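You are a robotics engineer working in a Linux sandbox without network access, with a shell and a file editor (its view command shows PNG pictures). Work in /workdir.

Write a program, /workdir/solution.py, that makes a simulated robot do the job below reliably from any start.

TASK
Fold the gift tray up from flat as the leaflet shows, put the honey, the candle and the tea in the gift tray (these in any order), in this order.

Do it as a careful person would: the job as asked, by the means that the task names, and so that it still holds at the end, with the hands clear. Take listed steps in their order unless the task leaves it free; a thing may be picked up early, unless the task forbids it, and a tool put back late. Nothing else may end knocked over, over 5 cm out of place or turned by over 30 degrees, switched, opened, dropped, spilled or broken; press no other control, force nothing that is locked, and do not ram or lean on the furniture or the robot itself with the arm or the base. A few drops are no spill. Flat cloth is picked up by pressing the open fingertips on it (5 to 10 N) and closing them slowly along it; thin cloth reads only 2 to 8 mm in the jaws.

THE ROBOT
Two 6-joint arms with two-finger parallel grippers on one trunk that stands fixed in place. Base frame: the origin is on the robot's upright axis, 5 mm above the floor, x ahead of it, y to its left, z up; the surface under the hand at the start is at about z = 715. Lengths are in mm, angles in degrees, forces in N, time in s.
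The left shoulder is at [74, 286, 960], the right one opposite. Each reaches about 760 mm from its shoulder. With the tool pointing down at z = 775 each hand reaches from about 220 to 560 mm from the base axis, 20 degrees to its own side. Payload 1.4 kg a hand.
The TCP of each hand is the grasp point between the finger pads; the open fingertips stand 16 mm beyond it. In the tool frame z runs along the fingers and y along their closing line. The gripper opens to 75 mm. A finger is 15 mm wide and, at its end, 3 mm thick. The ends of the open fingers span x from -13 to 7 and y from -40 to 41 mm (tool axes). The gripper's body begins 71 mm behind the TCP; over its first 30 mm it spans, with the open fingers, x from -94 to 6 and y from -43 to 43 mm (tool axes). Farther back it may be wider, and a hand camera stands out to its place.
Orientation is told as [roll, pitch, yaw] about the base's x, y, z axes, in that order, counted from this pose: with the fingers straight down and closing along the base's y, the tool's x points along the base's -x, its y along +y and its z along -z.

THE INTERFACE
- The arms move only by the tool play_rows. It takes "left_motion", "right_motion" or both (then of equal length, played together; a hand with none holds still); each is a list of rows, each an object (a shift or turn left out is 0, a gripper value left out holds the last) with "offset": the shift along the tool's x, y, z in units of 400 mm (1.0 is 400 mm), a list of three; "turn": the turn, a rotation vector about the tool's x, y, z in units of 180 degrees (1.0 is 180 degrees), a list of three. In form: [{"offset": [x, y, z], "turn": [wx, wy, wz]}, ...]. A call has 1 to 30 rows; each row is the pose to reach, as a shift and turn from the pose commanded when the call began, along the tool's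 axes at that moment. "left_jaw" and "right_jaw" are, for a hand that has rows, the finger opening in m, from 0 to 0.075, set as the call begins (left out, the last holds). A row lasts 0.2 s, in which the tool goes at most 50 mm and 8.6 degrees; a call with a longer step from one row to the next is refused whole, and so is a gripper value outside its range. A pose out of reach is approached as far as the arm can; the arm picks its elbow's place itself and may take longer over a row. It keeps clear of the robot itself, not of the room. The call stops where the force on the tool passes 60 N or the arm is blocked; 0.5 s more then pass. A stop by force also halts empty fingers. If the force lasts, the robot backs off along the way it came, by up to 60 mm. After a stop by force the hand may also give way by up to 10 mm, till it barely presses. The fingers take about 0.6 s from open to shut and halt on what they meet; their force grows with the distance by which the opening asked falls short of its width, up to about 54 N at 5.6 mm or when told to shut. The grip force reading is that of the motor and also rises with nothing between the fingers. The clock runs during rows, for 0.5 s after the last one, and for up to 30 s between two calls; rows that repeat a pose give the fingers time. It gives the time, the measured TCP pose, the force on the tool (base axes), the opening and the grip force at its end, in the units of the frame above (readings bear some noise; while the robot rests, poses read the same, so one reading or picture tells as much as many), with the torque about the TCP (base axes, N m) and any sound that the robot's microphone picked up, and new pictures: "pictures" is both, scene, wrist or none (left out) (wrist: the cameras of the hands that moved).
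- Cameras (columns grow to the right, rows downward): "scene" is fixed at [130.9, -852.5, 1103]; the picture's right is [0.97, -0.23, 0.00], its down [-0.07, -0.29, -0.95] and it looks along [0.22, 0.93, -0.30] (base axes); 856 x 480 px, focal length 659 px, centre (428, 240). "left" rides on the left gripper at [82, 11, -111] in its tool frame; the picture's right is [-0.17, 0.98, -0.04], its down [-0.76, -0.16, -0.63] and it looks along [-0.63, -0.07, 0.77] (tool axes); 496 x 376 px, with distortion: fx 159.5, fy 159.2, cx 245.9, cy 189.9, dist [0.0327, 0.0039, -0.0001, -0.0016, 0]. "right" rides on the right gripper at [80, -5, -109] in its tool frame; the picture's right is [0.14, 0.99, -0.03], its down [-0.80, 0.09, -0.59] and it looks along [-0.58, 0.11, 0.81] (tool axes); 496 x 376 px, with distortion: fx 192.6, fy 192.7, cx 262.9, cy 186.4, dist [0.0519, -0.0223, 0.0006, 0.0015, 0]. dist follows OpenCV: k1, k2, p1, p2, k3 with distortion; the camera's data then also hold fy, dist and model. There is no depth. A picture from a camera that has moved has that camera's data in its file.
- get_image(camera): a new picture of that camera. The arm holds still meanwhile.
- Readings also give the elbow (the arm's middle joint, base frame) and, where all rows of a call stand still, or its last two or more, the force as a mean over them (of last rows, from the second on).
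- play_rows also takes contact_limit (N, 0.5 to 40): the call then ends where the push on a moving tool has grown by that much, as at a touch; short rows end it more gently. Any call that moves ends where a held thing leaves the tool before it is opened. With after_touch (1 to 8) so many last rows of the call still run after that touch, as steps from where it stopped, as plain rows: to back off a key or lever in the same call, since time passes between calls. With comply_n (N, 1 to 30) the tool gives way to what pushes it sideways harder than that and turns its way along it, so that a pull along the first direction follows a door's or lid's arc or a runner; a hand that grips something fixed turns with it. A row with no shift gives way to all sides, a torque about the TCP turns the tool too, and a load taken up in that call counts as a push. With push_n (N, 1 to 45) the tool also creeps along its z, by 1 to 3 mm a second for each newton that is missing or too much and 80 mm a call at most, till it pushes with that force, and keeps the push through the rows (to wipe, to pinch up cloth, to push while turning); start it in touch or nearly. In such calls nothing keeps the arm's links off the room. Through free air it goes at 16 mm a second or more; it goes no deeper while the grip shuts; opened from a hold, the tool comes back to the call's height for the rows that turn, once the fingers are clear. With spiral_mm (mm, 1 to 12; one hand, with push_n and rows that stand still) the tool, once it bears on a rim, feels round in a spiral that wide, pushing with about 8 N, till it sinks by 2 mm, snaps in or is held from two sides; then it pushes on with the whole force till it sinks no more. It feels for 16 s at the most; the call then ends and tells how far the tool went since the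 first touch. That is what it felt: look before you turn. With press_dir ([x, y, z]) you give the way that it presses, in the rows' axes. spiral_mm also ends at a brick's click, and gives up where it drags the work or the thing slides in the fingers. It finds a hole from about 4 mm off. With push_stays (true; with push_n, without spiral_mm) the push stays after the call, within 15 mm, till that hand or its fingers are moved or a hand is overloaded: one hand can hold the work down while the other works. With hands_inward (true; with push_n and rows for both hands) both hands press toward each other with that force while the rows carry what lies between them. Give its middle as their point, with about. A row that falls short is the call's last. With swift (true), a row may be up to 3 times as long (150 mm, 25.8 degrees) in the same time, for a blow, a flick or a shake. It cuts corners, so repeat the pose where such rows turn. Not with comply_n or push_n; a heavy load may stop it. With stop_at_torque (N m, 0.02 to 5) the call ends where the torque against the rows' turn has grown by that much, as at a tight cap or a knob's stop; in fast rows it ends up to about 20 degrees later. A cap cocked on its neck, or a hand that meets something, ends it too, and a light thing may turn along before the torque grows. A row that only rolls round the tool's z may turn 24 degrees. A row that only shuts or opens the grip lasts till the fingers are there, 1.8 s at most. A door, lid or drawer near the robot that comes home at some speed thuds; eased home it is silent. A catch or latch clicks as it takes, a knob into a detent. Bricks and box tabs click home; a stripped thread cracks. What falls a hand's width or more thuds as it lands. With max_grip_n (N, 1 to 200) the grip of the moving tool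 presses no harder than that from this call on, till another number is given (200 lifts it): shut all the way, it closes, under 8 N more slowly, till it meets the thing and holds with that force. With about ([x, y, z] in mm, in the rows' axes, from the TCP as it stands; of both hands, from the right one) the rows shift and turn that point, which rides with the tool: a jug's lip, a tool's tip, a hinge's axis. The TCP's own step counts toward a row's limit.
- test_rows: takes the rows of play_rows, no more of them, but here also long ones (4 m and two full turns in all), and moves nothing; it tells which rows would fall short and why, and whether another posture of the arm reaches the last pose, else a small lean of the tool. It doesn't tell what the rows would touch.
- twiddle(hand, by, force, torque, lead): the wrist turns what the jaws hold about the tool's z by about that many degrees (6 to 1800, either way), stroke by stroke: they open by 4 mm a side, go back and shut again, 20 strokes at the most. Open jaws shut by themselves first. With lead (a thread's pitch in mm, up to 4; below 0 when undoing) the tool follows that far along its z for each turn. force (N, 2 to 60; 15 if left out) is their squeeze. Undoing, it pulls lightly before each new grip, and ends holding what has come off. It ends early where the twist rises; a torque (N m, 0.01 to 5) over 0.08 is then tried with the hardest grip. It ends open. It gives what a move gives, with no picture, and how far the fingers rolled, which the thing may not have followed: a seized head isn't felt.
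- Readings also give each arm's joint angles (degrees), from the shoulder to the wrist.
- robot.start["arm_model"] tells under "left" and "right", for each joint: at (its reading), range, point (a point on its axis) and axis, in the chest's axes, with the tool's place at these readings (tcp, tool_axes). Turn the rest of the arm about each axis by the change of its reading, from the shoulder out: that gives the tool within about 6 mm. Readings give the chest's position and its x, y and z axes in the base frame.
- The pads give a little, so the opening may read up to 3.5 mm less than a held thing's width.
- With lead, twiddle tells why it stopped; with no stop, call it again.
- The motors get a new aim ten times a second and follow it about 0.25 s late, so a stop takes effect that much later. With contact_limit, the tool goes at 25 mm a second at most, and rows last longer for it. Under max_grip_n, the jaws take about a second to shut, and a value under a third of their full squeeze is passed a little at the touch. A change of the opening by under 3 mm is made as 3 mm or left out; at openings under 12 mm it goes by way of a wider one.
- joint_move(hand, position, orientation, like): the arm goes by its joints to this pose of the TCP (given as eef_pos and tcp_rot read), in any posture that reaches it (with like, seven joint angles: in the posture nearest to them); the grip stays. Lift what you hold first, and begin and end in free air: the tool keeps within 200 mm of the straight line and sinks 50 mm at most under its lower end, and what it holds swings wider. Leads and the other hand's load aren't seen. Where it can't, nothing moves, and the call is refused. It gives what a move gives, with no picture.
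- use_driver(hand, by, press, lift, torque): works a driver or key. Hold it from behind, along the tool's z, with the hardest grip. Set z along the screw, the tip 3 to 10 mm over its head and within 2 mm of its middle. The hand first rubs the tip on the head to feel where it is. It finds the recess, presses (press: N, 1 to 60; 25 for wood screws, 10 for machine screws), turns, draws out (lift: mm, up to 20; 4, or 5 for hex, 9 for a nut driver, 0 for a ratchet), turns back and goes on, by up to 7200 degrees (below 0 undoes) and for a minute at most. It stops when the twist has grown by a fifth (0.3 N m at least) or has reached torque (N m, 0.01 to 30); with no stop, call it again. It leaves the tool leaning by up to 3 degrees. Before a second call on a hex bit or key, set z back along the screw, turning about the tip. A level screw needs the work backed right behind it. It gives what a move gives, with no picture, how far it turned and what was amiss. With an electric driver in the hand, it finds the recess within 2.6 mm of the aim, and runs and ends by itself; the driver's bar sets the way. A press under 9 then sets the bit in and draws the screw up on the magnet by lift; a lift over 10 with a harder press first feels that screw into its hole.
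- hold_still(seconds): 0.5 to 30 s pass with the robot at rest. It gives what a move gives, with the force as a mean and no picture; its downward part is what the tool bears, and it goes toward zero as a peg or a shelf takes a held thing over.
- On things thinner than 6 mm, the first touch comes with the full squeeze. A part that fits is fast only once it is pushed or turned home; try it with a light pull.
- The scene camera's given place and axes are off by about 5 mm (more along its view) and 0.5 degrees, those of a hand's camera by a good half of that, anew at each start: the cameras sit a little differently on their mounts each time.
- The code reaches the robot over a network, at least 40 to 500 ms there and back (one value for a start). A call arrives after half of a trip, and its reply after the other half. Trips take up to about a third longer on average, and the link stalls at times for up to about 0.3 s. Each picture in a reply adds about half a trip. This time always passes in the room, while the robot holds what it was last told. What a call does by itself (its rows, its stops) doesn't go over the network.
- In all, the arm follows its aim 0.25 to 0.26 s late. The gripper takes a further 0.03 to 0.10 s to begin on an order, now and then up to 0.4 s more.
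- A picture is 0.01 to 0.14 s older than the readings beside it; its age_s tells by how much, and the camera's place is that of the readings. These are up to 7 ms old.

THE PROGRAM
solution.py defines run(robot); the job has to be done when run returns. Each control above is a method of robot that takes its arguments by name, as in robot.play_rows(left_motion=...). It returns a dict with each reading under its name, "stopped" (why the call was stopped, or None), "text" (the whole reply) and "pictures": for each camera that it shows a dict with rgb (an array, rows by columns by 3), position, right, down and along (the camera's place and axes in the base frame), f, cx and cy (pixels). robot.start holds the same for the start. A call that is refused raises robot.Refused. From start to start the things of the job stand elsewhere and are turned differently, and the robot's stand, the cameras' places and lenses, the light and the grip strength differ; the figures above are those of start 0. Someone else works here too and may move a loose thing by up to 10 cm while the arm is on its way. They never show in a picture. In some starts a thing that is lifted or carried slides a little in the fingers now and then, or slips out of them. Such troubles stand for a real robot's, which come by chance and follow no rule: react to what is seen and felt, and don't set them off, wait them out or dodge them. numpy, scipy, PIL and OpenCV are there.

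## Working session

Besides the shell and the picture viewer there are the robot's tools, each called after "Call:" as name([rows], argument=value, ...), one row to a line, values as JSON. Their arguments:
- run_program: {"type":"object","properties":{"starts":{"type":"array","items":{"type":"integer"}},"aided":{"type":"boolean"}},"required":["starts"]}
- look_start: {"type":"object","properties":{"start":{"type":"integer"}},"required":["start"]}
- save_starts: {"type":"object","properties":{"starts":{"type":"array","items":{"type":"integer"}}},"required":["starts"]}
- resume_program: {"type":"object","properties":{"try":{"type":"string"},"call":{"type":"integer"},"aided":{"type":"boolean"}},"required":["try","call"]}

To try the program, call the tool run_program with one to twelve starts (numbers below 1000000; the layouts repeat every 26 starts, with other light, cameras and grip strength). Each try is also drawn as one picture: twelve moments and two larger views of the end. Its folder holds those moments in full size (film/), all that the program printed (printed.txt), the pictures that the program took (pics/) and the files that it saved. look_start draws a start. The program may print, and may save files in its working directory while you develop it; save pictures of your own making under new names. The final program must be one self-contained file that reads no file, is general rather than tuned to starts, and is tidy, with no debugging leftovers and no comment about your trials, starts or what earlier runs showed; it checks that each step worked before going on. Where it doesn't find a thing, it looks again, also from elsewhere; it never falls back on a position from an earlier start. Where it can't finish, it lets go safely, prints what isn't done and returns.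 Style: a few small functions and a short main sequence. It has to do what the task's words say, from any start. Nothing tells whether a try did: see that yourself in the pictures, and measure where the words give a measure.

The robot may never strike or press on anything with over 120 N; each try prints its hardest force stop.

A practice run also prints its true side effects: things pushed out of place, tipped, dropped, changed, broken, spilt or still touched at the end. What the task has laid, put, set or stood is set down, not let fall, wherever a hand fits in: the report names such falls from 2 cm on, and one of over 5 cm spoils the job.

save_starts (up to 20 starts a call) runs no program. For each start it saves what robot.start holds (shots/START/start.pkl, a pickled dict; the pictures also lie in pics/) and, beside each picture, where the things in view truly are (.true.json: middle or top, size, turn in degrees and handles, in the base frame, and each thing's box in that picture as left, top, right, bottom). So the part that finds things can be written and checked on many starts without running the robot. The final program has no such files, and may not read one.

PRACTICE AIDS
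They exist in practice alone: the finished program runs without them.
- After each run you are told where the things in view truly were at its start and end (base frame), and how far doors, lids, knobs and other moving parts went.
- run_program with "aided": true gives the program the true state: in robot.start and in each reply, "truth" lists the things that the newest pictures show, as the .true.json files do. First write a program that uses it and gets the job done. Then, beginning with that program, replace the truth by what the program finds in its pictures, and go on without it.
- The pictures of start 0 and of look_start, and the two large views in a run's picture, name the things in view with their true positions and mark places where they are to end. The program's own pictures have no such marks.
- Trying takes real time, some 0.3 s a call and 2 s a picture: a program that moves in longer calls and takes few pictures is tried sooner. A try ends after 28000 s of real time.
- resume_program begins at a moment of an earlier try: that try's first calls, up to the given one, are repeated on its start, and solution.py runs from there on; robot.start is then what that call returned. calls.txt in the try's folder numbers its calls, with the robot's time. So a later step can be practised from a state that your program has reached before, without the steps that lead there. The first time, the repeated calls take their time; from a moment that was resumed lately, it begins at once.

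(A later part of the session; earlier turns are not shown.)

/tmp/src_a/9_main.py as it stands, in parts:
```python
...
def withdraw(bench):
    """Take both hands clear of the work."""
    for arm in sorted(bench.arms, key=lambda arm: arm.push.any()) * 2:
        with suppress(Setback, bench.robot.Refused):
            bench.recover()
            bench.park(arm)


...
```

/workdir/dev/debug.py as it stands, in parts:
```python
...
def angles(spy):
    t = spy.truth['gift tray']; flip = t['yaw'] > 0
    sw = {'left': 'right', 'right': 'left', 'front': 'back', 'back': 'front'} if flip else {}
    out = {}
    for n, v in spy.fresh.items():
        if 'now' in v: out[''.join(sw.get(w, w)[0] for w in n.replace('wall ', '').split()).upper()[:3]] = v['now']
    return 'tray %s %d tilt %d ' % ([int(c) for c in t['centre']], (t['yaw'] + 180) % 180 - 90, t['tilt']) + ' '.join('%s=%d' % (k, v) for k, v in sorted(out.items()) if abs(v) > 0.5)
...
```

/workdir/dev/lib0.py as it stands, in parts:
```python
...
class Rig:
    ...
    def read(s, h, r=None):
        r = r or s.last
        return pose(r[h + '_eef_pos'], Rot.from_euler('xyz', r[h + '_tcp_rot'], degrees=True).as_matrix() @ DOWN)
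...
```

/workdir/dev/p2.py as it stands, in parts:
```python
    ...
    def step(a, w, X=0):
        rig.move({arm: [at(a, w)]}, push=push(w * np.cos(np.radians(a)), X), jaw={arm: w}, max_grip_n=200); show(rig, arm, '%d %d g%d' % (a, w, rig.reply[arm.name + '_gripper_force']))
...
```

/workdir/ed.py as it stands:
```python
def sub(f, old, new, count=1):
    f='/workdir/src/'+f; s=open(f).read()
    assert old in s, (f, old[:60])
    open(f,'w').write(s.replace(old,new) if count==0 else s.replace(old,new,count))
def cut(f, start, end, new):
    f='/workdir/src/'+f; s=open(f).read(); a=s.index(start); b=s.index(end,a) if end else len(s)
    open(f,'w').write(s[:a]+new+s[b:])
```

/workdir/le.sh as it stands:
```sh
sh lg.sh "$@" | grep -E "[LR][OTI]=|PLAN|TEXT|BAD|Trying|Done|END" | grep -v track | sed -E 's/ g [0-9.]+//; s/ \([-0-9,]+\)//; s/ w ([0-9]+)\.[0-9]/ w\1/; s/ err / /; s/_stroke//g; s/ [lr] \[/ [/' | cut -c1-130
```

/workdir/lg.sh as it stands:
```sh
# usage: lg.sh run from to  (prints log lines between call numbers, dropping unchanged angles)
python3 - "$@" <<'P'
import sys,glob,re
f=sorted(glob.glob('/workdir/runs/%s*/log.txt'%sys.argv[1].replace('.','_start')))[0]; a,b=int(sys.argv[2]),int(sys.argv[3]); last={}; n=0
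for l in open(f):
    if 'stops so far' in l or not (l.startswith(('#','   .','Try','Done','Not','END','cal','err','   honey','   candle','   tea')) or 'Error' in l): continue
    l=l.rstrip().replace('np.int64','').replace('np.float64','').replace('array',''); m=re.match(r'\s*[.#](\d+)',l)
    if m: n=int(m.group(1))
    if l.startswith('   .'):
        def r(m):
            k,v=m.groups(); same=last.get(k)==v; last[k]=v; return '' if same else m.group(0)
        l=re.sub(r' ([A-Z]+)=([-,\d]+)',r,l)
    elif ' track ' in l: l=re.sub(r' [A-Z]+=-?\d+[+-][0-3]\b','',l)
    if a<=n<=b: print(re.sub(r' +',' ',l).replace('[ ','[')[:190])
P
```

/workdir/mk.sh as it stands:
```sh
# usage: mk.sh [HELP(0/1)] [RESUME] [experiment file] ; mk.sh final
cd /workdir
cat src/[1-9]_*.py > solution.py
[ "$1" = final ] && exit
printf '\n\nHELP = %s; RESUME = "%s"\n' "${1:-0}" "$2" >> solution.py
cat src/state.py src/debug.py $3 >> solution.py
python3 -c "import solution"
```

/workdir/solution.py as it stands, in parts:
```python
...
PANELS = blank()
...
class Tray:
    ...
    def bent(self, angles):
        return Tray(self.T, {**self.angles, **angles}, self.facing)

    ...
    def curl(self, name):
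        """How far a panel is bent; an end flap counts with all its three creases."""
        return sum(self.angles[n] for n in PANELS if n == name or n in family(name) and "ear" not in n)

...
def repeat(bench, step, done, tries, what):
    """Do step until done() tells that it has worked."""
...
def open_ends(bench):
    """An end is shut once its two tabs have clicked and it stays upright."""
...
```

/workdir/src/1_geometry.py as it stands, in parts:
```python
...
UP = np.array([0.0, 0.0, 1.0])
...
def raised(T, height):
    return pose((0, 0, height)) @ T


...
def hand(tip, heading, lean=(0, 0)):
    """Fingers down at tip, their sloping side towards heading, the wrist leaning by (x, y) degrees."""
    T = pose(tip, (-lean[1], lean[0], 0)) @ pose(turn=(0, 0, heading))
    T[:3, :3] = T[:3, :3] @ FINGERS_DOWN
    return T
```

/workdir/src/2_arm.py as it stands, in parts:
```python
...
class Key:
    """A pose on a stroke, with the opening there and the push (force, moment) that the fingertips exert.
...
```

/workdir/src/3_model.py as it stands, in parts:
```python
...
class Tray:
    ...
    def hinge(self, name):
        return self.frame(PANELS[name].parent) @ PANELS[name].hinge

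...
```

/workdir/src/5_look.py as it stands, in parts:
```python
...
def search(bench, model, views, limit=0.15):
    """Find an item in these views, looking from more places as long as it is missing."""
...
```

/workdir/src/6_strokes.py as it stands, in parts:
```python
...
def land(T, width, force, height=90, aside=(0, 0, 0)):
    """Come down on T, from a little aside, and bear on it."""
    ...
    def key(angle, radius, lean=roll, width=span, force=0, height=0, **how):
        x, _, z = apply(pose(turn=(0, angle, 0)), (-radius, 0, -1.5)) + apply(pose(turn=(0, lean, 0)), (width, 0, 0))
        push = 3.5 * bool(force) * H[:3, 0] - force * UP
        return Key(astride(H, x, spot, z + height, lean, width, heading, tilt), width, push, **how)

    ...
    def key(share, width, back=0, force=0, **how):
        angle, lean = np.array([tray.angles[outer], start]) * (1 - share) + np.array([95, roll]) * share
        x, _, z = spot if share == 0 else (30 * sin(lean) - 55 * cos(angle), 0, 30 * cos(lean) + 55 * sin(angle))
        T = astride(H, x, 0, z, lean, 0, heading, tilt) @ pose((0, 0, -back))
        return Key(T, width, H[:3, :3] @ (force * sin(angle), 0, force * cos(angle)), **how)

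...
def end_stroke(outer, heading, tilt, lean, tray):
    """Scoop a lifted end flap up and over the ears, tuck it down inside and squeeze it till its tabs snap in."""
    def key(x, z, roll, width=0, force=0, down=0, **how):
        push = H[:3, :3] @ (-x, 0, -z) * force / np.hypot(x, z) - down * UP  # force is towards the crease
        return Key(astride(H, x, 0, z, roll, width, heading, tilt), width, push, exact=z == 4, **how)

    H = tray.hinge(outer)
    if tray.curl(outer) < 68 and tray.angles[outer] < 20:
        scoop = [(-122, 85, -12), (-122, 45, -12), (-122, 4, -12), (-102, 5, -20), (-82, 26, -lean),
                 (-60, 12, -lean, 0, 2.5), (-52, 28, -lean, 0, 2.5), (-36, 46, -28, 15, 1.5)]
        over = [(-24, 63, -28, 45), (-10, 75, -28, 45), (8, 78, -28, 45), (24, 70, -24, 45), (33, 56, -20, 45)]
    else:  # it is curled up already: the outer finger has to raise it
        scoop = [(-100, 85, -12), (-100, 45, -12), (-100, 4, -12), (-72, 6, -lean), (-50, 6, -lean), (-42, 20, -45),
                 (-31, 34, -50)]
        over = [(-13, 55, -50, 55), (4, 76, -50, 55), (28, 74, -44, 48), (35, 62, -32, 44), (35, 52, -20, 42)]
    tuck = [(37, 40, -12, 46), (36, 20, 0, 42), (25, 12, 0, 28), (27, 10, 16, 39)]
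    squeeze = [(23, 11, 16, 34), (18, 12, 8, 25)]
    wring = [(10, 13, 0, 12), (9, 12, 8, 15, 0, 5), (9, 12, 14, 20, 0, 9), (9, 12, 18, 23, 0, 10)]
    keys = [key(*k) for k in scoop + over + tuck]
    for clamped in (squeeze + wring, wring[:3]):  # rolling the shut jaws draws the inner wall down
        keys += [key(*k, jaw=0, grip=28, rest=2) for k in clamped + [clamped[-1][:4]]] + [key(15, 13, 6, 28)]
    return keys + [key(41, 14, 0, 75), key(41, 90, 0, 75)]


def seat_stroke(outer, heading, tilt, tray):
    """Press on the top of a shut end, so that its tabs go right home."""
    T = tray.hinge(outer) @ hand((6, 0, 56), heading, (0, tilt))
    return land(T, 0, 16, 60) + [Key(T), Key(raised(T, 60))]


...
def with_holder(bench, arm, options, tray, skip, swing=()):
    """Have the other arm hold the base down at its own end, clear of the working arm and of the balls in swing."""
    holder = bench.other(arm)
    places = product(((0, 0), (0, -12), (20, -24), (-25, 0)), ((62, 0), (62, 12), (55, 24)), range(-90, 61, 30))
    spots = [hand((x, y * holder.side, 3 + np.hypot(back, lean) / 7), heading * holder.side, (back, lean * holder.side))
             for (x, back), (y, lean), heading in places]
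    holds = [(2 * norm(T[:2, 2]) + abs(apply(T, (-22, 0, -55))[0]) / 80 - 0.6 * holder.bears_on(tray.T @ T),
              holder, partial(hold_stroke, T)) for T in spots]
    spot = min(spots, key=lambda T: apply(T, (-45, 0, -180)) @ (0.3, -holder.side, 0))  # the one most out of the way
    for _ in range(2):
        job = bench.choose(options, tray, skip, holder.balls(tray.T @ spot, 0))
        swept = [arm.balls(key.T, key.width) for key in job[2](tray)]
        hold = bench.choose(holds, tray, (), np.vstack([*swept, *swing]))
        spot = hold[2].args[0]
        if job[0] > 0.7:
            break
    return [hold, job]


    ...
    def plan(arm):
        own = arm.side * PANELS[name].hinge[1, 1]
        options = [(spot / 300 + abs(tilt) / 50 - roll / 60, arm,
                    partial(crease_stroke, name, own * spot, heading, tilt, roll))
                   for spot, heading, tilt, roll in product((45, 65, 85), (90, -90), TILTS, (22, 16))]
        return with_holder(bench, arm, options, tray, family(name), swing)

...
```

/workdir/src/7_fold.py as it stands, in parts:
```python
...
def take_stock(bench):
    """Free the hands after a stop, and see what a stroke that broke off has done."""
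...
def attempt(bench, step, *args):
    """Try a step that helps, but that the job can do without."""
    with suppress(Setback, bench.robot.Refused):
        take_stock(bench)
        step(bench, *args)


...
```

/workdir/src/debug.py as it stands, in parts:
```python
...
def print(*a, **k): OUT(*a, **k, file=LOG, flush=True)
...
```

```bash
cd /workdir && cat > g14.py <<'EOF'
import glob,re,sys
for f in sorted(glob.glob('runs/*/log.txt')):
    if int(f[5:8])<int(sys.argv[1]): continue
    L=open(f).read().split('\n'); side=None; out=[]
    def ang(l,s): 
        m=[re.search(r' %s%s=(-?\d+)'%(s,k),l) for k in 'TI']; return '/'.join(x.group(1) if x else '0' for x in m)
    for i,l in enumerate(L):
        if 'PLAN' in l:
            m=re.search(r"(end|seat)_stroke \['(\w)",l); side=m.group(2).upper() if m else None; kind=m and m.group(1)
            if kind=='seat':
                seq=[]
                for k in L[i+1:]:
                    if 'PLAN' in k or 'STEP' in k: break
                    if k.startswith('   .'): seq.append(ang(k,side))
                if seq: out.append('seat%s %s>%s'%(side,seq[0],seq[-1]))
        if 'heard' in l and 'click' in l and side:
            seq=[ang(k,side) for k in L[i-2:i+14] if k.startswith('   .')]
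            out.append('%s%s x%d %s'%(side,l.split()[0],l.count('click'),' '.join(seq[1:4]+['..']+seq[-1:])))
    if out: print(f[5:-8].replace('_start','.'),' | '.join(out))
EOF
python3 g14.py 84
```

```text
088.15 R#559 x2 69/110 79/100 82/97 .. 90/88
089.4 R#509 x2 70/109 84/95 93/87 .. 92/86
091.16 L#395 x2 78/101 83/97 93/86 .. 92/87 | R#471 x2 75/104 84/96 83/96 .. 92/87
091.17 L#588 x2 68/111 79/100 82/98 .. 86/93 | R#653 x2 70/109 79/100 78/101 .. 76/102
091.18 L#413 x2 76/103 80/99 88/92 .. 86/92 | R#491 x2 71/108 80/100 80/98 .. 92/87
091.20 L#391 x2 77/102 80/100 80/98 .. 80/98 | R#466 x2 78/102 79/100 81/98 .. 81/97
091.21 L#413 x2 68/111 80/100 89/91 .. 92/87 | R#495 x2 67/112 79/100 87/92 .. 92/86
092.20 seatL 80/98>90/88 | seatR 81/97>90/89
094.18 L#423 x2 74/105 81/98 81/97 .. 81/97 | R#497 x2 68/111 80/99 88/92 .. 92/86 | seatL 81/97>88/90 | seatR 92/86>92/86
094.19 L#410 x2 76/103 82/98 84/95 .. 86/93 | R#496 x2 73/107 81/99 82/97 .. 84/95 | seatL 86/93>89/89 | seatR 84/95>93/85
094.22 L#432 x2 75/105 83/97 82/96 .. 92/87 | R#513 x2 73/106 81/99 80/98 .. 91/87 | seatL 92/87>92/87 | seatR 91/87>91/87
094.23 L#470 x2 69/110 80/100 82/98 .. 85/93 | R#555 x2 71/108 80/99 83/97 .. 86/92 | seatL 85/93>88/91 | seatR 86/92>89/89
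094.24 L#407 x2 68/112 79/100 88/92 .. 86/92 | R#499 x2 79/101 88/92 86/92 .. 92/86 | seatL 86/92>89/89 | seatR 92/86>92/86
094.25 L#383 x2 73/106 86/94 88/92 .. 92/87 | R#459 x2 77/103 87/93 93/87 .. 92/86 | seatL 92/87>92/87 | seatR 92/86>92/86
096.26 L#394 x2 70/109 81/99 89/90 .. 92/87 | R#468 x2 69/110 81/98 91/89 .. 92/87 | seatL 92/87>92/87 | seatR 92/87>92/87
096.27 L#402 x2 72/108 80/100 81/98 .. 83/95 | R#478 x2 75/104 80/100 82/97 .. 85/94 | seatL 83/95>89/90 | seatR 85/94>90/88
096.38 L#436 x2 74/105 80/100 82/98 .. 83/95 | R#525 x2 75/104 80/99 81/98 .. 83/95 | seatL 83/95>90/89 | seatR 83/95>90/88
096.40 L#418 x2 74/106 81/99 82/97 .. 84/95 | R#493 x2 71/108 80/99 82/98 .. 84/95 | seatL 84/95>93/86 | seatR 84/95>90/89
096.45 R#452 x2 77/102 81/99 80/98 .. 83/95 | L#546 x2 78/102 80/99 82/97 .. 86/92 | seatL 86/92>90/88 | seatR 83/95>89/90
096.50 R#585 x2 70/109 80/100 82/98 .. 81/97 | L#663 x2 76/103 86/94 93/87 .. 93/86 | seatL 93/86>93/85 | seatR 81/97>89/89
099.28 L#398 x2 77/103 79/100 82/98 .. 81/97 | R#480 x2 75/104 84/95 84/95 .. 91/88 | seatL 81/97>88/91 | seatR 91/88>91/88
099.29 L#431 x2 75/105 79/100 80/100 .. 84/94 | R#515 x2 77/102 80/99 79/100 .. 84/94 | seatL 84/94>90/88 | seatR 84/94>90/89
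099.30 L#409 x2 73/107 80/100 82/98 .. 84/95 | R#487 x2 75/105 81/99 82/98 .. 85/94 | seatL 84/95>90/88 | seatR 85/94>89/89
099.31 L#469 x2 71/108 80/100 82/97 .. 85/93 | R#556 x2 76/104 81/98 83/96 .. 88/91 | seatL 85/93>89/89 | seatR 88/91>90/88
099.32 L#391 x2 77/102 85/94 86/94 .. 90/88 | R#593 x2 79/101 79/101 77/102 .. 78/100 | seatL 90/88>90/88 | seatR 78/100>78/100
099.33 L#442 x2 71/108 84/96 93/86 .. 92/86 | R#524 x2 71/108 79/101 79/100 .. 85/93 | seatL 92/86>92/86 | seatR 85/93>88/90
099.34 L#443 x2 73/106 80/99 81/98 .. 83/95 | R#535 x2 77/103 81/99 82/97 .. 84/94 | seatL 83/95>90/88 | seatR 84/94>91/87
099.35 L#433 x2 67/112 79/100 87/92 .. 90/88 | R#526 x2 78/100 80/100 84/96 .. 90/89 | seatL 90/88>90/88 | seatR 90/89>90/89
```

```bash
cd /workdir && cat > g15.py <<'EOF'
import glob,re,sys
for f in sorted(glob.glob('runs/*/log.txt')):
    if int(f[5:8])<int(sys.argv[1]): continue
    L=open(f).read().split('\n'); plan=''; last={}
    for i,l in enumerate(L):
        if 'PLAN' in l: plan=re.sub(r'np\.\w+|_stroke|array','',l); k=0
        if l.startswith('   .'): last[l.split()[1]]=l; k=k+1 if plan else 0
        if 'TEXT' in l and ('limit' in l or 'blocked' in l):
            s=re.search(r'\((\w)\w+ hand',l); s=s.group(1) if s else '?'
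            print(f[5:-8].replace('_start','.'),l.split()[0],s,re.findall(r'\d+ N',l),plan[:90],'|',re.sub(r' +',' ',last.get(s,''))[:62])
EOF
python3 g15.py 88; sh lg.sh 099.32 455 466 | cut -c1-100;  sh lg.sh 099.32 502 512 | cut -c1-100
```

```text
094.22 #125 l ['60 N'] #112 t268 PLAN 1.0 l wall ['back wall', -70, 90, 0, 40] |  .124 l [99 66 9] err [ 7 -4 7] F [ 3 -1 31] w 57.1 g 28.9 (38
094.24 #409 r ['60 N'] #367 t754 PLAN 1.0 r hold [] + 1.0 l end ['left outer', 90, 0, 42] |  .380 r [-11 -54 -1] err [-11 1 -6] F [ 1 -1 31] w 0.0 g 45.3 
096.40 #123 r ['60 N'] #114 t257 PLAN 1.0 r wall ['back wall', 0, 90, 0, 40] |  .122 r [99 1 2] err [4 1 3] F [1 0 2] w 62.6 g 0.1 (376,-151,
096.45 #340 r ['60 N'] #330 t706 PLAN 1.0 r hold [] + 1.0 l nudge ['left outer', 10, 90, 0, 8] |  .339 r [ 1 -61 5] err [1 1 4] F [-1 -1 1] w 0.0 g 38.0 (336,1
096.50 #587 r ['60 N'] #545 t1020 PLAN 1.0 l hold [] + 1.0 r end ['right outer', -90, 0, 42] |  .586 r [ 3 -101 19] err [3 4 2] F [-3 -8 12] w 15.4 g 30.9 (4
099.29 #60 l ['60 N'] #43 t71 PLAN 1.0 l wall ['front wall', 35, -90, 0, 40] |  .59 l [-83 36 22] err [3 1 3] F [-2 -2 36] w 45.1 g 28.8 (402
099.32 #485 l ['60 N'] #453 t970 PLAN 0.9 l hold [] + 0.7 r end ['right outer', -90, 0, 42] |  .464 l [14 47 1] err [-6 -8 -5] F [ 3 0 23] w 0.0 g 40.4 (407
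099.32 #543 l ['62 N'] #499 t1055 PLAN 0.9 l hold [] + 1.0 r end ['right outer', -90, 0, 35] |  .510 l [13 48 2] err [-7 -7 -4] F [ 3 1 23] w 0.0 g 44.7 (405
#455 track (408,89,-11) d[1.2 2.3 1.9] 1.2 tilt0 RT=36-36 RI=0+33
 .456 l [18 55 95] err [-2 0 -3] F [3 1 0] w 0.0 g 40.5 (408,89,-11)
 .457 l [16 54 14] err [-4 -1 -1] F [0 1 2] w 0.0 g 39.8 (408,89,-11)
 .458 l [18 56 14] err [-2 1 -1] F [-3 1 0] w 0.0 g 39.8 (408,89,-11)
 .459 l [19 56 14] err [-1 1 -1] F [-3 0 1] w 0.0 g 40.3 (408,89,-11)
 .460 l [21 55 15] err [1 0 0] F [-4 0 1] w 0.0 g 40.3 (408,89,-11)
 .461 l [19 55 5] err [-1 0 0] F [-3 0 2] w 0.0 g 39.7 (408,89,-11)
 .462 l [19 54 4] err [-1 -1 -2] F [1 0 4] w 0.0 g 39.7 (408,89,-11)
 .463 l [15 50 1] err [-5 -5 -5] F [4 -2 20] w 0.0 g 40.0 (407,90,-10)
 .464 l [14 47 1] err [-6 -8 -5] F [3 0 23] w 0.0 g 40.4 (407,90,-10)
 .465 r [-3 -227 84] err [-3 -1 -2] F [0 -1 1] w 0.0 g 44.5 (407,90,-10)
#466 track (407,90,-10) d[-0.1 0.9 1.2] -0.8 tilt0 RO=0+4 RT=36-36 RI=0+35
#502 track (404,83,-12) d[0.7 -0.9 0.9] 0.7 tilt0 RT=56-29 RI=58+32
 .503 l [20 54 96] err [0 -1 -2] F [-2 1 1] w 0.0 g 44.7 (404,83,-12)
 .504 l [16 54 13] err [-4 -1 -1] F [0 0 2] w 0.0 g 44.8 (404,83,-12)
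 .505 l [21 56 15] err [1 1 0] F [-2 0 1] w 0.0 g 44.3 (404,83,-12)
 .506 l [20 54 15] err [0 -1 0] F [1 -1 1] w 0.0 g 43.8 (404,83,-12)
 .507 l [17 55 4] err [-3 0 -1] F [0 1 2] w 0.0 g 44.4 (405,83,-12)
 .508 l [17 54 5] err [-3 -1 -1] F [1 0 5] w 0.0 g 44.3 (405,83,-12)
 .509 l [13 50 1] err [-7 -5 -5] F [4 -1 23] w 0.0 g 44.3 (405,83,-12)
 .510 l [13 48 2] err [-7 -7 -4] F [3 1 23] w 0.0 g 44.7 (405,83,-12)
 .511 r [0 -203 86] err [0 0 -1] F [1 0 2] w 0.0 g 44.2 (405,83,-12)
#512 track (405,83,-12) d[0.6 4.3 -0.3] 0.2 tilt0 RT=56-28 RI=58+32
```

```bash
cd /workdir && for r in 29 30; do n=$(grep -n "Trying again to put" runs/099_start$r/log.txt | head -1 | cut -d: -f1); c=$(head -$n runs/099_start$r/log.txt | grep -o "^#[0-9]*" | tail -1 | tr -d '#'); echo == $r $c; sh lg.sh 099.$r $((c-6)) $((c+32)) | sed -E 's/ err / /' | grep -E "=|#|Try" | cut -c1-130; done
```

```text
== 29 617
 .615 r [-116 -330 28] [-2 0 0] F [2 0 0] w 42.5 g 3.6 (372,83,-1) C=-112,-325,-2,0
#617 TEXT stopped in row 7 (right hand): the held thing left the tool; the commanded pose is now the measured one
 .617 r [-114 -330 97] [0 0 0] F [-1 0 0] w 38.9 g 0.2 (372,83,-1) C=-102,-318,-2,0
Trying again to put all three items in the tray: stopped in row 7 (right hand): the held thing left the tool; the commanded pose i
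#627 t1048 STEP pack
#629 track (372,83,-1) d[-0.8 2.6 1.7] -0.2 tilt0
 .631 r [-108 -290 170] [1 -1 0] F [3 2 1] w 0.0 g 36.5 (372,83,-1) H=-25,51,1,0 C=-97,-319,-2,0 T=92,-268,-2,0
#634 found candle (268,-231,3) d[-2.4 -1.2 1.1] size[0. 0. -2.1] r1.2 yaw0 tilt0 1.0
#636 refit True candle (268,-231,3) d[-0.5 -2.6 1.1] size[0. 0. -2.1] r1.2 yaw0 tilt0
#639 refit True candle (268,-231,3) d[-0.1 -4.2 1.1] size[0. 0. -2.1] r1.2 yaw0 tilt0
== 30 557
 .554 l [108 328 26] [6 1 4] F [1 1 0] w 46.1 g 0.1 (385,71,-2) H=101,330,-2,0
 .556 l [101 325 107] [-1 -1 0] F [1 1 -3] w 44.9 g 19.8 (385,71,-2) H=94,327,79,1
#557 TEXT stopped in row 11 (left hand): the held thing left the tool; the commanded pose is now the measured one
 .557 l [75 206 105] [0 0 0] F [0 0 0] w 41.2 g 0.1 (385,71,-2) H=86,217,-2,0
Trying again to put all three items in the tray: stopped in row 11 (left hand): the held thing left the tool; the commanded pose i
#567 t1027 STEP pack
#569 track (385,71,-2) d[0.5 -1.3 2.5] -1.3 tilt0
 .571 l [78 248 169] [-1 0 -1] F [-4 -2 -1] w 0.0 g 39.1 (385,71,-2) H=89,219,-2,0 C=53,-343,-2,0 T=-61,-362,-3,0
#574 found honey (487,283,-177) d[1.8 -2.7 4.3] size[0. 0. 3.6] r-0.2 yaw0 tilt0 1.0
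#576 refit True honey (487,283,-177) d[3.7 -3.7 4.3] size[0. 0. 3.6] r-0.2 yaw0 tilt0
#579 refit True honey (487,283,-177) d[3.3 -6.9 4.3] size[0. 0. 3.6] r-0.2 yaw0 tilt0
```

```bash
cd /workdir && sh lg.sh 099.29 606 618 | cut -c1-150; sh lg.sh 099.29 636 650 | cut -c1-150
```

```text
 .606 r [-116 -330 28] err [-2 -1 0] F [0 0 -1] w 71.0 g 0.0 (372,83,-1)
 .607 r [-116 -330 27] err [-2 0 0] F [0 0 -1] w 68.1 g 0.1 (372,83,-1)
 .608 r [-116 -330 28] err [-2 0 0] F [2 1 -1] w 65.1 g 0.1 (372,83,-1)
 .609 r [-116 -330 28] err [-2 0 0] F [2 0 -1] w 62.2 g 0.0 (372,83,-1)
 .610 r [-116 -330 28] err [-2 0 0] F [1 -1 -1] w 58.1 g 0.0 (372,83,-1)
 .611 r [-116 -330 28] err [-2 0 0] F [1 0 -1] w 55.1 g 0.0 (372,83,-1)
 .612 r [-116 -330 28] err [-2 0 0] F [3 0 -1] w 52.2 g 0.0 (372,83,-1)
 .613 r [-116 -330 28] err [-2 0 0] F [2 1 -1] w 48.8 g 0.0 (372,83,-1)
 .614 r [-116 -330 28] err [-2 0 0] F [2 0 -1] w 45.9 g 0.0 (372,83,-1)
 .615 r [-116 -330 28] err [-2 0 0] F [2 0 0] w 42.5 g 3.6 (372,83,-1) C=-112,-325,-2,0
 .616 r [-116 -330 28] err [-2 0 0] F [2 0 0] w 42.2 g 18.6 (372,83,-1)
#617 TEXT stopped in row 7 (right hand): the held thing left the tool; the commanded pose is now the measured one
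 .617 r [-114 -330 97] err [0 0 0] F [-1 0 0] w 38.9 g 0.2 (372,83,-1) C=-102,-318,-2,0
Trying again to put all three items in the tray: stopped in row 7 (right hand): the held thing left the tool; the commanded pose is now the measured o
#636 refit True candle (268,-231,3) d[-0.5 -2.6 1.1] size[0. 0. -2.1] r1.2 yaw0 tilt0
 .637 r [-100 -325 113] err [-1 -1 -1] F [-3 0 -1] w 75.1 g 0.0 (372,83,-1)
 .638 r [-99 -325 73] err [-1 -1 -2] F [-1 1 1] w 75.1 g 0.1 (372,83,-1)
#639 refit True candle (268,-231,3) d[-0.1 -4.2 1.1] size[0. 0. -2.1] r1.2 yaw0 tilt0
 .640 r [-99 -327 73] err [-1 -1 -2] F [-2 0 1] w 75.1 g 0.0 (372,83,-1)
 .641 r [-101 -327 28] err [-3 -1 -1] F [0 0 2] w 75.1 g 0.0 (372,83,-1)
 .642 r [-99 -325 30] err [0 0 0] F [-1 -1 -1] w 75.1 g 0.1 (372,83,-1)
 .643 r [-98 -325 30] err [0 1 0] F [1 -1 -1] w 71.0 g 0.1 (372,83,-1)
 .644 r [-96 -324 31] err [2 2 1] F [0 -1 0] w 68.1 g 0.1 (372,83,-1)
 .645 r [-96 -324 31] err [2 2 1] F [0 -1 -1] w 65.1 g 0.1 (372,83,-1)
 .646 r [-96 -324 31] err [2 2 1] F [-1 -2 0] w 62.2 g 0.1 (372,83,-1)
 .647 r [-96 -324 31] err [2 2 1] F [-1 -1 -1] w 58.1 g 0.0 (372,83,-1)
 .648 r [-96 -324 31] err [2 2 1] F [0 -1 -2] w 55.1 g 0.1 (372,83,-1)
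 .649 r [-96 -324 31] err [2 2 1] F [0 -1 0] w 52.2 g 0.0 (372,83,-1)
 .650 r [-96 -324 31] err [2 2 1] F [0 0 0] w 48.8 g 0.1 (372,83,-1)
```

View /workdir/runs/099_start32/film.png

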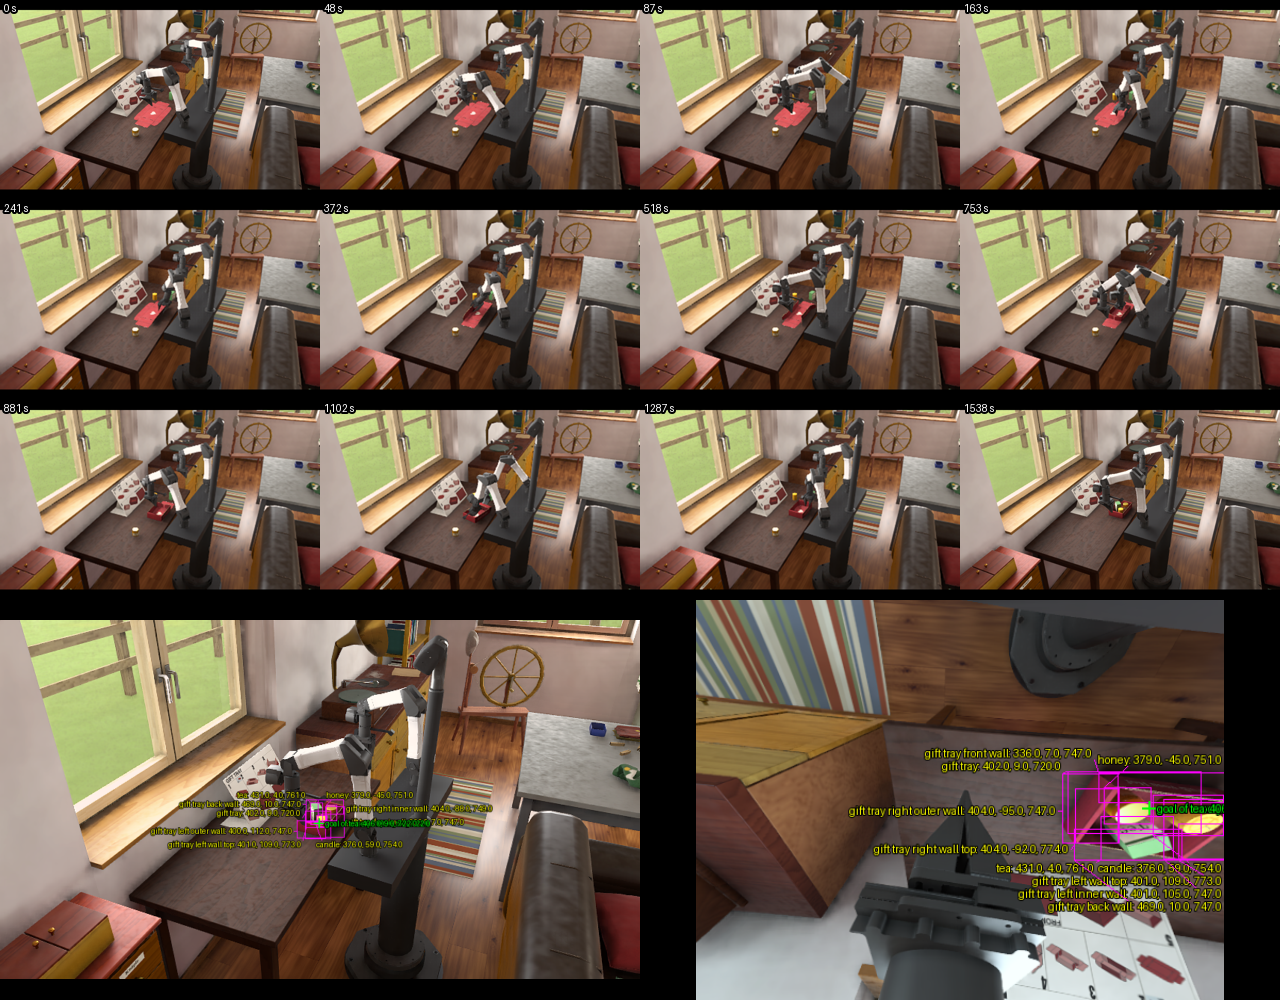

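```bash
cd /workdir && sh le.sh 091.17 400 665 | grep -E "R[OTI]=|PLAN|TEXT" | cut -c1-110
```

```text
 .418 [2 -160 58] [2 7 -16] F [4 2 0] w0 RO=5 RT=74 RI=10
 .419 [2 -170 101] [2 -1 3] F [-2 1 -2] w0 FW=90 RT=38
#421 t801 PLAN 0.6 l hold [] + 1.0 r end ['right outer', -90, 10, 42]
 .444 [-5 -191 25] [-5 -5 -3] F [0 0 2] w0 RT=43 RI=1
 .445 [-3 -165 14] [-3 -1 0] F [-1 -3 2] w0 RO=4 RT=54 RI=3
 .446 [-3 -161 23] [-2 -5 -8] F [1 -5 -3] w0 RO=12
 .447 [-4 -156 39] [-3 -9 -6] F [1 -3 -2] w15 FW=88 RO=32 RT=61 RI=4
 .448 [-3 -159 47] [-3 -11 -8] F [0 -2 -2] w44 FW=87 RFE=84 RO=48 RT=51 RI=3
 .449 [-2 -142 61] [-2 -9 -5] F [1 -2 -2] w44 FW=86 RFE=85 RO=58 RT=52
 .450 [-3 -122 66] [-3 -6 -3] F [-4 -4 0] w44 RFE=87 RO=72
 .451 [-3 -102 63] [-3 -2 0] F [-3 -2 2] w44 RFE=89 RBE=92 RO=87 RT=54
 .452 [-3 -95 57] [-3 -4 6] F [-4 -5 4] w44 RFE=90 RBE=98 RO=90 RT=61 RI=10
 .453 [-3 -95 53] [-3 -6 15] F [-4 -7 8] w44 RFE=96 RT=56 RI=35
 .454 [0 -84 37] [0 4 14] F [-3 -3 6] w41 RFE=89 RBE=92 RT=38 RI=85
 .455 [1 -92 35] [1 1 21] F [-2 -1 13] w29 BW=78 RBE=90 RO=89 RT=32 RI=103
 .456 [1 -90 29] [1 5 12] F [-4 -5 4] w39 BW=79 RFE=91 RBE=91 RO=90 RT=34 RI=106
 .457 [2 -95 31] [2 2 13] F [2 1 4] w27 BW=80 RFE=90 RBE=90 RT=40 RI=114
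 .458 [2 -98 32] [2 0 16] F [0 0 5] w17 BW=81 RFE=89 RT=47 RI=116
 .460 [3 -98 33] [0 0 0] F [0 0 0] w63 RBE=88 RO=86 RT=48 RI=88
 .462 [3 -98 109] [0 0 -1] F [0 1 -2] w63 RFE=84 RBE=84 RO=51 RT=39 RI=66
#469 t877 PLAN 1.0 l prop ['front wall', 35, -90, 0]
 .483 [-65 34 1] [-5 -1 -1] F [-2 1 8] w21 FW=91 RFE=88 RO=50
#488 t907 PLAN 0.9 l prop ['back wall', 0, -90, 0]
#507 t935 PLAN 1.0 r hold [] + 1.0 l nudge ['left outer', 10, 90, 0, 8]
#531 t978 PLAN 1.0 l grip ['front wall', 0, -90, 0]
#550 t1028 PLAN 0.5 r hold [] + 0.5 l end ['left outer', 90, 10, 42]
#588 TEXT heard: click, click
#598 t1101 PLAN 1.0 l grip ['front wall', 0, -90, 0]
#617 t1168 PLAN 0.6 l hold [] + 0.3 r end ['right outer', -90, 20, 35]
 .626 [-2 66 -2] [-2 4 -5] F [1 1 32] w0 RO=49 RI=65
 .638 [-1 -139 34] [-1 -3 -3] F [5 -2 -2] w0 RO=50
 .639 [0 -138 35] [0 -3 -2] F [5 -2 -2] w54 RFE=88 RBE=87 RO=71
 .640 [0 -117 57] [0 1 0] F [5 -1 -1] w54 RFE=87 RBE=85 RO=51
 .641 [0 -96 60] [0 -3 0] F [5 -3 -1] w47 RFE=88 RBE=88 RO=77
 .642 [1 -91 55] [1 -3 2] F [2 -1 -1] w43 RFE=89 RO=82
 .643 [0 -92 50] [0 -3 2] F [-6 -1 0] w41 RO=79
 .644 [1 -90 42] [1 -1 4] F [-6 -2 0] w45 RFE=88 RO=77 RT=44 RI=74
 .645 [2 -88 28] [2 1 5] F [-5 -3 2] w42 RFE=89 RBE=89 RO=84 RT=50 RI=87
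 .646 [3 -95 23] [3 -2 8] F [-1 -1 3] w28 RO=87 RT=56 RI=96
 .647 [2 -93 20] [2 2 1] F [-5 -3 1] w39 RO=88 RI=99
 .648 [3 -102 22] [3 -6 3] F [4 0 1] w16 RFE=90 RBE=90 RO=90 RT=60 RI=119
 .649 [3 -100 22] [3 -3 5] F [4 -1 0] w10 RT=59
 .650 [4 -101 21] [4 -2 4] F [4 1 0] w8 RI=120
 .651 [3 -99 22] [3 2 6] F [-6 -5 7] w9 RT=63 RI=116
 .652 [3 -100 24] [3 4 6] F [-4 -5 14] w11 BW=88 RT=70 RI=109
#653 TEXT heard: click, click
 .653 [4 -101 24] [4 4 6] F [-7 -6 14] w14 RT=79 RI=100
 .654 [0 -105 20] [0 -3 2] F [6 1 -1] w27 RFE=89 RBE=89 RO=89 RT=78 RI=101
 .655 [-3 -101 16] [-3 -2 -1] F [4 1 -1] w8 BW=89 RT=76 RI=103
 .656 [-3 -99 17] [-3 3 1] F [-4 -5 6] w9 RFE=90 RBE=90 RO=90 RT=77
 .657 [-3 -99 19] [-3 4 2] F [-2 -6 12] w12 RT=78 RI=102
 .658 [-4 -105 18] [-4 -3 0] F [2 1 -2] w28 RFE=89 RBE=89 RO=89 RT=76
#662 t1236 PLAN 1.0 l grip ['front wall', 0, -90, 0]
```

```bash
cd /workdir && ls runs/099_start32/s*.pkl | tr '\n' ' '; ls dev; cat dev/exp_pack.py; grep -n "^ *65[0-2]" runs/099_start32/calls.txt | cut -c1-100
```

```text
runs/099_start32/s109.pkl runs/099_start32/s129.pkl runs/099_start32/s147.pkl runs/099_start32/s165.pkl runs/099_start32/s193.pkl runs/099_start32/s224.pkl runs/099_start32/s248.pkl runs/099_start32/s257.pkl runs/099_start32/s279.pkl runs/099_start32/s327.pkl runs/099_start32/s352.pkl runs/099_start32/s412.pkl runs/099_start32/s43.pkl runs/099_start32/s437.pkl runs/099_start32/s499.pkl runs/099_start32/s557.pkl runs/099_start32/s63.pkl runs/099_start32/s649.pkl runs/099_start32/s683.pkl runs/099_start32/s716.pkl runs/099_start32/s79.pkl core.py
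debug.py
e1.py
e10.py
e11.py
e12.py
e13.py
e14.py
e15.py
e16.py
e2.py
e3.py
e4.py
e5.py
e6.py
e7.py
e8.py
e9.py
exp_ends.py
exp_pack.py
exp_topple.py
exp_wall.py
exp_wall3.py
exp_wall4.py
exp_walls.py
flat.py
lib0.py
model.py
p1.py
p2.py
plan.py
vis0.py
def experiment(b):
    pack(b); withdraw(b)
650:650 1345.1 s play_rows
651:651 1345.5 s get_image
652:652 1347.1 s play_rows
```

```bash
cd /workdir && cat > dev/exp_seat.py <<'EOF'
def experiment(b):
    global seat_stroke
    for force, rest in ((22, 10), (30, 10), (36, 25)):
        def seat_stroke(outer, heading, tilt, tray):
            T = tray.hinge(outer) @ hand((6, 0, 56), heading, (0, tilt))
            keys = land(T, 0, force, 60); keys[-1].rest = rest
            return keys + [Key(T), Key(raised(T, 60))]
        attempt(b, seat_end, 'right outer')
    withdraw(b)
EOF
sh mk.sh 0 099_start32/s649 dev/exp_seat.py
```

```text
(no output)
```

Call:
resume_program(try="099_start32", call=649, aided=true)

```text
start 32: the program ran to its end; ended at 1407 s after 39 calls; force stops 2, the hardest at 62 N; side effects: none; picture: runs/100_start32/film.png
truly, at the start (base frame, mm): gift tray middle [446.0, 70.0, 720.0], turned -91.0 degrees; honey middle [424.0, 406.0, 748.0], turned -130.0 degrees; gift tray inside top [450.0, 70.0, 722.0], turned -91.0 degrees; candle middle [554.0, -163.0, 751.0], turned 62.0 degrees; tea middle [404.0, -247.0, 758.0], turned -100.0 degrees; gift tray left front ear middle [356.0, 200.0, 720.0], turned to 0.0 degrees (shut 90.0, open 0.0); gift tray left outer wall middle [448.0, 200.0, 720.0], turned to 0.0 degrees (shut 90.0, open 0.0); gift tray left wall top middle [448.0, 230.0, 720.0], turned to 0.0 degrees (shut 90.0, open 0.0); gift tray left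 inner wall middle [448.0, 259.0, 720.0], turned to 0.0 degrees (shut 90.0, open 0.0); gift tray front wall middle [353.0, 71.0, 720.0], turned to 0.0 degrees (shut 90.0, open 0.0); gift tray left back ear middle [539.0, 198.0, 720.0], turned to 0.0 degrees (shut 90.0, open 0.0); gift tray back wall middle [539.0, 69.0, 720.0], turned to 0.0 degrees (shut 90.0, open 0.0); gift tray right front ear middle [352.0, -58.0, 720.0], turned to 0.0 degrees (shut 90.0, open 0.0); gift tray right outer wall middle [444.0, -60.0, 720.0], turned to 0.0 degrees (shut 90.0, open 0.0); gift tray right wall top middle [444.0, -90.0, 720.0], turned to 0.0 degrees (shut 90.0, open 0.0); gift tray right back ear middle [536.0, -61.0, 720.0], turned to 0.0 degrees (shut 90.0, open 0.0)
truly, at the end (base frame, mm): gift tray middle [402.0, 8.0, 720.0], turned -89.0 degrees; honey middle [424.0, 406.0, 748.0], turned -130.0 degrees; gift tray inside top [406.0, 8.0, 722.0], turned -89.0 degrees; candle middle [554.0, -163.0, 751.0], turned 62.0 degrees; tea middle [404.0, -247.0, 758.0], turned -100.0 degrees; gift tray left wall top middle [400.0, 108.0, 773.0], turned to 90.4 degrees (shut 90.0, open 0.0); gift tray left front ear middle [363.0, 108.0, 746.0], turned to 89.6 degrees (shut 90.0, open 0.0); gift tray left outer wall middle [400.0, 112.0, 747.0], turned to 89.5 degrees (shut 90.0, open 0.0); gift tray right wall top middle [404.0, -92.0, 773.0], turned to 93.6 degrees (shut 90.0, open 0.0); gift tray left inner wall middle [400.0, 104.0, 747.0], turned to 88.8 degrees (shut 90.0, open 0.0); gift tray right front ear middle [367.0, -93.0, 746.0], turned to 89.6 degrees (shut 90.0, open 0.0); gift tray right outer wall middle [404.0, -95.0, 747.0], turned to 89.5 degrees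 (shut 90.0, open 0.0); gift tray left back ear middle [437.0, 109.0, 746.0], turned to 89.6 degrees (shut 90.0, open 0.0); gift tray right inner wall middle [404.0, -88.0, 747.0], turned to 85.6 degrees (shut 90.0, open 0.0); gift tray right back ear middle [441.0, -91.0, 746.0], turned to 89.6 degrees (shut 90.0, open 0.0); gift tray front wall middle [335.0, 7.0, 747.0], turned to 89.6 degrees (shut 90.0, open 0.0)
truly, parts that move: gift tray left front ear turns from 90 (shut) to 0 (open) degrees: 0 at the start, -57.2 to 150.9 on the way, 89.6 at the end; gift tray left outer wall turns from 90 (shut) to 0 (open) degrees: 0 at the start, 0 to 90.5 on the way, 89.5 at the end; gift tray left wall top turns from 90 (shut) to 0 (open) degrees: 0 at the start, 0 to 99.6 on the way, 90.4 at the end; gift tray left inner wall turns from 90 (shut) to 0 (open) degrees: 0 at the start, -1.2 to 119.7 on the way, 88.8 at the end; gift tray front wall turns from 90 (shut) to 0 (open) degrees: 0 at the start, 0 to 154.3 on the way, 89.6 at the end; gift tray left back ear turns from 90 (shut) to 0 (open) degrees: 0 at the start, -39.7 to 151.2 on the way, 89.6 at the end; gift tray back wall turns from 90 (shut) to 0 (open) degrees: 0 at the start, 0 to 149.6 on the way, 89.5 at the end; gift tray right front ear turns from 90 (shut) to 0 (open) degrees: 0 at the start, -57.2 to 156 on the way, 89.6 at the end
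END calls 688 time 1406.8 cpu 1
```

```bash
cd /workdir && sh lg.sh 100.32 649 700 | sed -E 's/ [HCT]=[-0-9,]+//g; s/ g [0-9.]+//' | grep -v track | cut -c1-110
```

```text
#649 t1340 PLAN 1.0 r seat_stroke ['right outer', 0, 0]
 .650 r [0 -100 118] err [0 -2 0] F [-1 0 0] w 0.0 (402,9,1) FW=89 BW=89 LFE=89 LBE=89 LO=89 LT=90 LI=88 RFE=8
 .652 r [-1 -98 118] err [-1 0 0] F [3 3 0] w 0.0 (402,9,1)
 .653 r [-2 -100 62] err [-2 -3 -3] F [-1 0 1] w 0.0 (402,9,1)
 .654 r [-2 -100 62] err [-2 -3 -2] F [-3 -3 0] w 0.0 (402,9,1)
 .655 r [2 -97 65] err [2 1 1] F [-2 -1 0] w 0.0 (402,9,1)
 .656 r [2 -96 66] err [2 1 1] F [1 2 1] w 0.0 (402,9,1)
 .657 r [2 -96 57] err [2 2 1] F [-1 -1 1] w 0.0 (402,9,1)
 .658 r [1 -95 55] err [1 2 0] F [1 1 6] w 0.0 (402,9,1)
 .659 r [2 -93 55] err [2 5 -1] F [1 1 24] w 0.0 (402,9,1) RT=89 RI=91
 .660 r [3 -97 60] err [3 1 3] F [-1 0 -2] w 0.0 (402,9,1) RT=88
 .661 r [2 -97 119] err [2 0 2] F [-1 0 -1] w 0.0 (402,9,1)
#662 t1360 PLAN 1.0 r seat_stroke ['right outer', 0, 0]
 .663 r [1 -98 118] err [1 -1 0] F [0 0 0] w 0.0 (402,9,1)
 .665 r [0 -98 115] err [0 -1 -3] F [3 2 0] w 0.0 (402,9,1)
 .666 r [-1 -98 62] err [-1 -1 -2] F [0 0 2] w 0.0 (402,9,1)
 .667 r [-1 -99 64] err [-1 -1 -1] F [0 0 0] w 0.0 (402,9,1)
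 .668 r [0 -97 64] err [0 0 -1] F [-1 -1 -1] w 0.0 (402,9,1)
 .669 r [0 -97 55] err [0 1 -1] F [0 -1 1] w 0.0 (402,9,1)
 .670 r [0 -96 54] err [0 1 -1] F [0 0 6] w 0.0 (402,8,1)
 .671 r [0 -93 52] err [0 4 -4] F [3 2 32] w 0.0 (402,8,1) RT=89 RI=90
 .672 r [-1 -98 56] err [-1 -1 -2] F [1 0 -1] w 0.0 (402,8,1) RT=88
 .673 r [-1 -99 117] err [-1 -1 0] F [-1 -1 -1] w 0.0 (402,8,1)
#674 t1378 PLAN 1.0 r seat_stroke ['right outer', 0, 0]
 .675 r [-1 -98 119] err [-1 0 2] F [-2 -2 -1] w 0.0 (402,8,1)
 .677 r [0 -97 117] err [0 0 -1] F [3 3 -1] w 0.0 (402,8,1)
 .678 r [-1 -97 62] err [-1 0 -3] F [0 -1 1] w 0.0 (402,8,1)
 .679 r [-2 -100 62] err [-2 -2 -2] F [2 1 -2] w 0.0 (402,8,1)
 .680 r [-1 -97 62] err [-1 1 -2] F [1 0 -2] w 0.0 (402,8,1)
 .681 r [0 -99 64] err [0 -1 0] F [-1 0 -2] w 0.0 (402,8,1)
 .682 r [3 -96 58] err [3 2 2] F [-1 0 1] w 0.0 (402,8,1)
 .683 r [1 -95 54] err [1 2 -1] F [0 0 7] w 0.0 (402,8,1)
 .684 r [2 -92 52] err [2 5 -3] F [3 2 35] w 0.0 (402,8,1) RT=94 RI=85
 .685 r [3 -96 62] err [3 1 4] F [2 2 -1] w 0.0 (402,8,1) RT=93
 .686 r [0 -98 121] err [0 -1 3] F [0 0 -2] w 0.0 (402,8,1)
 .688 r [-105 -351 209] err [-2 0 0] F [3 0 0] w 0.0 (402,8,1)
END calls 688 time 1406.8 cpu 1
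```

```bash
cd /workdir && cat > /tmp/e.py <<'EOF'
exec(open('/workdir/ed.py').read())
sub('6_strokes.py','''    return land(T, 0, 16, 60) + [Key(T), Key(raised(T, 60))]
''','''    return land(T, 0, 27, 60) + [Key(raised(T, -2), push=-27 * UP, rest=8), Key(T), Key(raised(T, 60))]
''')
sub('7_fold.py','''    with suppress(Setback, bench.robot.Refused):
        take_stock(bench)
        step(bench, *args)
''','''    for _ in range(2):
        with suppress(Setback, bench.robot.Refused):
            take_stock(bench)
            return step(bench, *args)
''')
EOF
python3 /tmp/e.py; cat > g16.py <<'EOF'
import glob,re,sys
for f in sorted(glob.glob('runs/*/log.txt')):
    if int(f[5:8])<int(sys.argv[1]): continue
    L=open(f).read().split('\n')
    def ang(l,s): 
        m=[re.search(r' %s%s=(-?\d+)'%(s,k),l) for k in 'OTI']; return [int(x.group(1)) if x else 0 for x in m]
    out=[]
    for i,l in enumerate(L):
        m=re.search(r"end_stroke \['(\w)",l)
        if 'PLAN' in l and m:
            s=m.group(1).upper(); seq=[]; res='-'
            for k in L[i+1:]:
                if 'PLAN' in k or 'STEP' in k: break
                if k.startswith('   .'): seq.append(ang(k,s))
                if 'click' in k: res='ok'
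                if k.startswith('Trying'): res+='!'+k.split(': ',1)[1][:22]
            if seq and (res!='ok' or sum(seq[0])>=68 or seq[0][0]>=20): out.append('%s%s %s>%s %s'%(s,l.split()[0],seq[0],seq[-1],res))
    if out: print(f[5:-8].replace('_start','.'),' | '.join(out))
EOF
python3 g16.py 76
```

```text
077.15 R#472 [0, 36, 0]>[2, 84, 0] - | R#520 [2, 84, 0]>[2, 85, 0] -
087.15 R#534 [45, 45, 0]>[39, 62, 0] - | R#569 [39, 62, 0]>[51, 62, 1] -
088.15 R#534 [45, 45, 0]>[89, 90, 88] ok
089.4 R#472 [46, 44, -6]>[89, 92, 86] ok
091.17 R#421 [0, 38, 0]>[51, 39, 66] -!the right hand is held | R#617 [50, 39, 66]>[89, 76, 102] ok
094.24 L#367 [0, 20, 0]>[89, 86, 92] ok!stopped in row 2 (righ
096.50 L#434 [0, 36, 1]>[0, 84, 2] - | R#545 [0, 38, 0]>[89, 81, 97] ok!stopped in row 2 (righ | L#624 [46, 45, 0]>[89, 93, 86] ok
099.32 R#453 [0, 36, 0]>[51, 56, 58] -!stopped in row 3 (left | R#499 [51, 56, 58]>[52, 32, 84] -!stopped in row 2 (left | R#557 [52, 32, 84]>[89, 78, 100] ok
```

```bash
cd /workdir && cat > /tmp/e.py <<'EOF'
exec(open('/workdir/ed.py').read())
sub('6_strokes.py','''    H = tray.hinge(outer)
    if tray.curl(outer) < 68 and tray.angles[outer] < 20:
''','''    H, fresh = tray.hinge(outer), tray.curl(outer) < 68 and tray.angles[outer] < 20
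    if fresh:
''')
sub('6_strokes.py','''    keys = [key(*k) for k in scoop + over + tuck]
    for clamped in (squeeze + wring, wring[:3]):''','''    again = wring[:3] if fresh else wring + [(9, 12, 23, 27, 0, 13)]
    keys = [key(*k) for k in scoop + over + tuck]
    for clamped in (squeeze + wring, again):''')
EOF
python3 /tmp/e.py; cat dev/exp_ends.py; cat > dev/exp_again.py <<'EOF'
def experiment(b):
    b.tabs['left outer'] = 2
    repeat(b, partial(close_end, b, cycle(list(b.tabs))), lambda: not open_ends(b), 4, "close both ends")
    b.tray = b.tray.bent(dict.fromkeys(PANELS, 90))
    attempt(b, seat_end, 'right outer')
    withdraw(b)
EOF
sh mk.sh 0 099_start32/s557 dev/exp_again.py; sed -i 's/for clamped in (squeeze + wring, again)/for clamped in (squeeze + wring[:2], again)/' solution.py
```

```text
def experiment(bench):
    repeat(bench, partial(close_end, bench, cycle(list(bench.tabs))), lambda: not open_ends(bench), 2, "close both ends")
```

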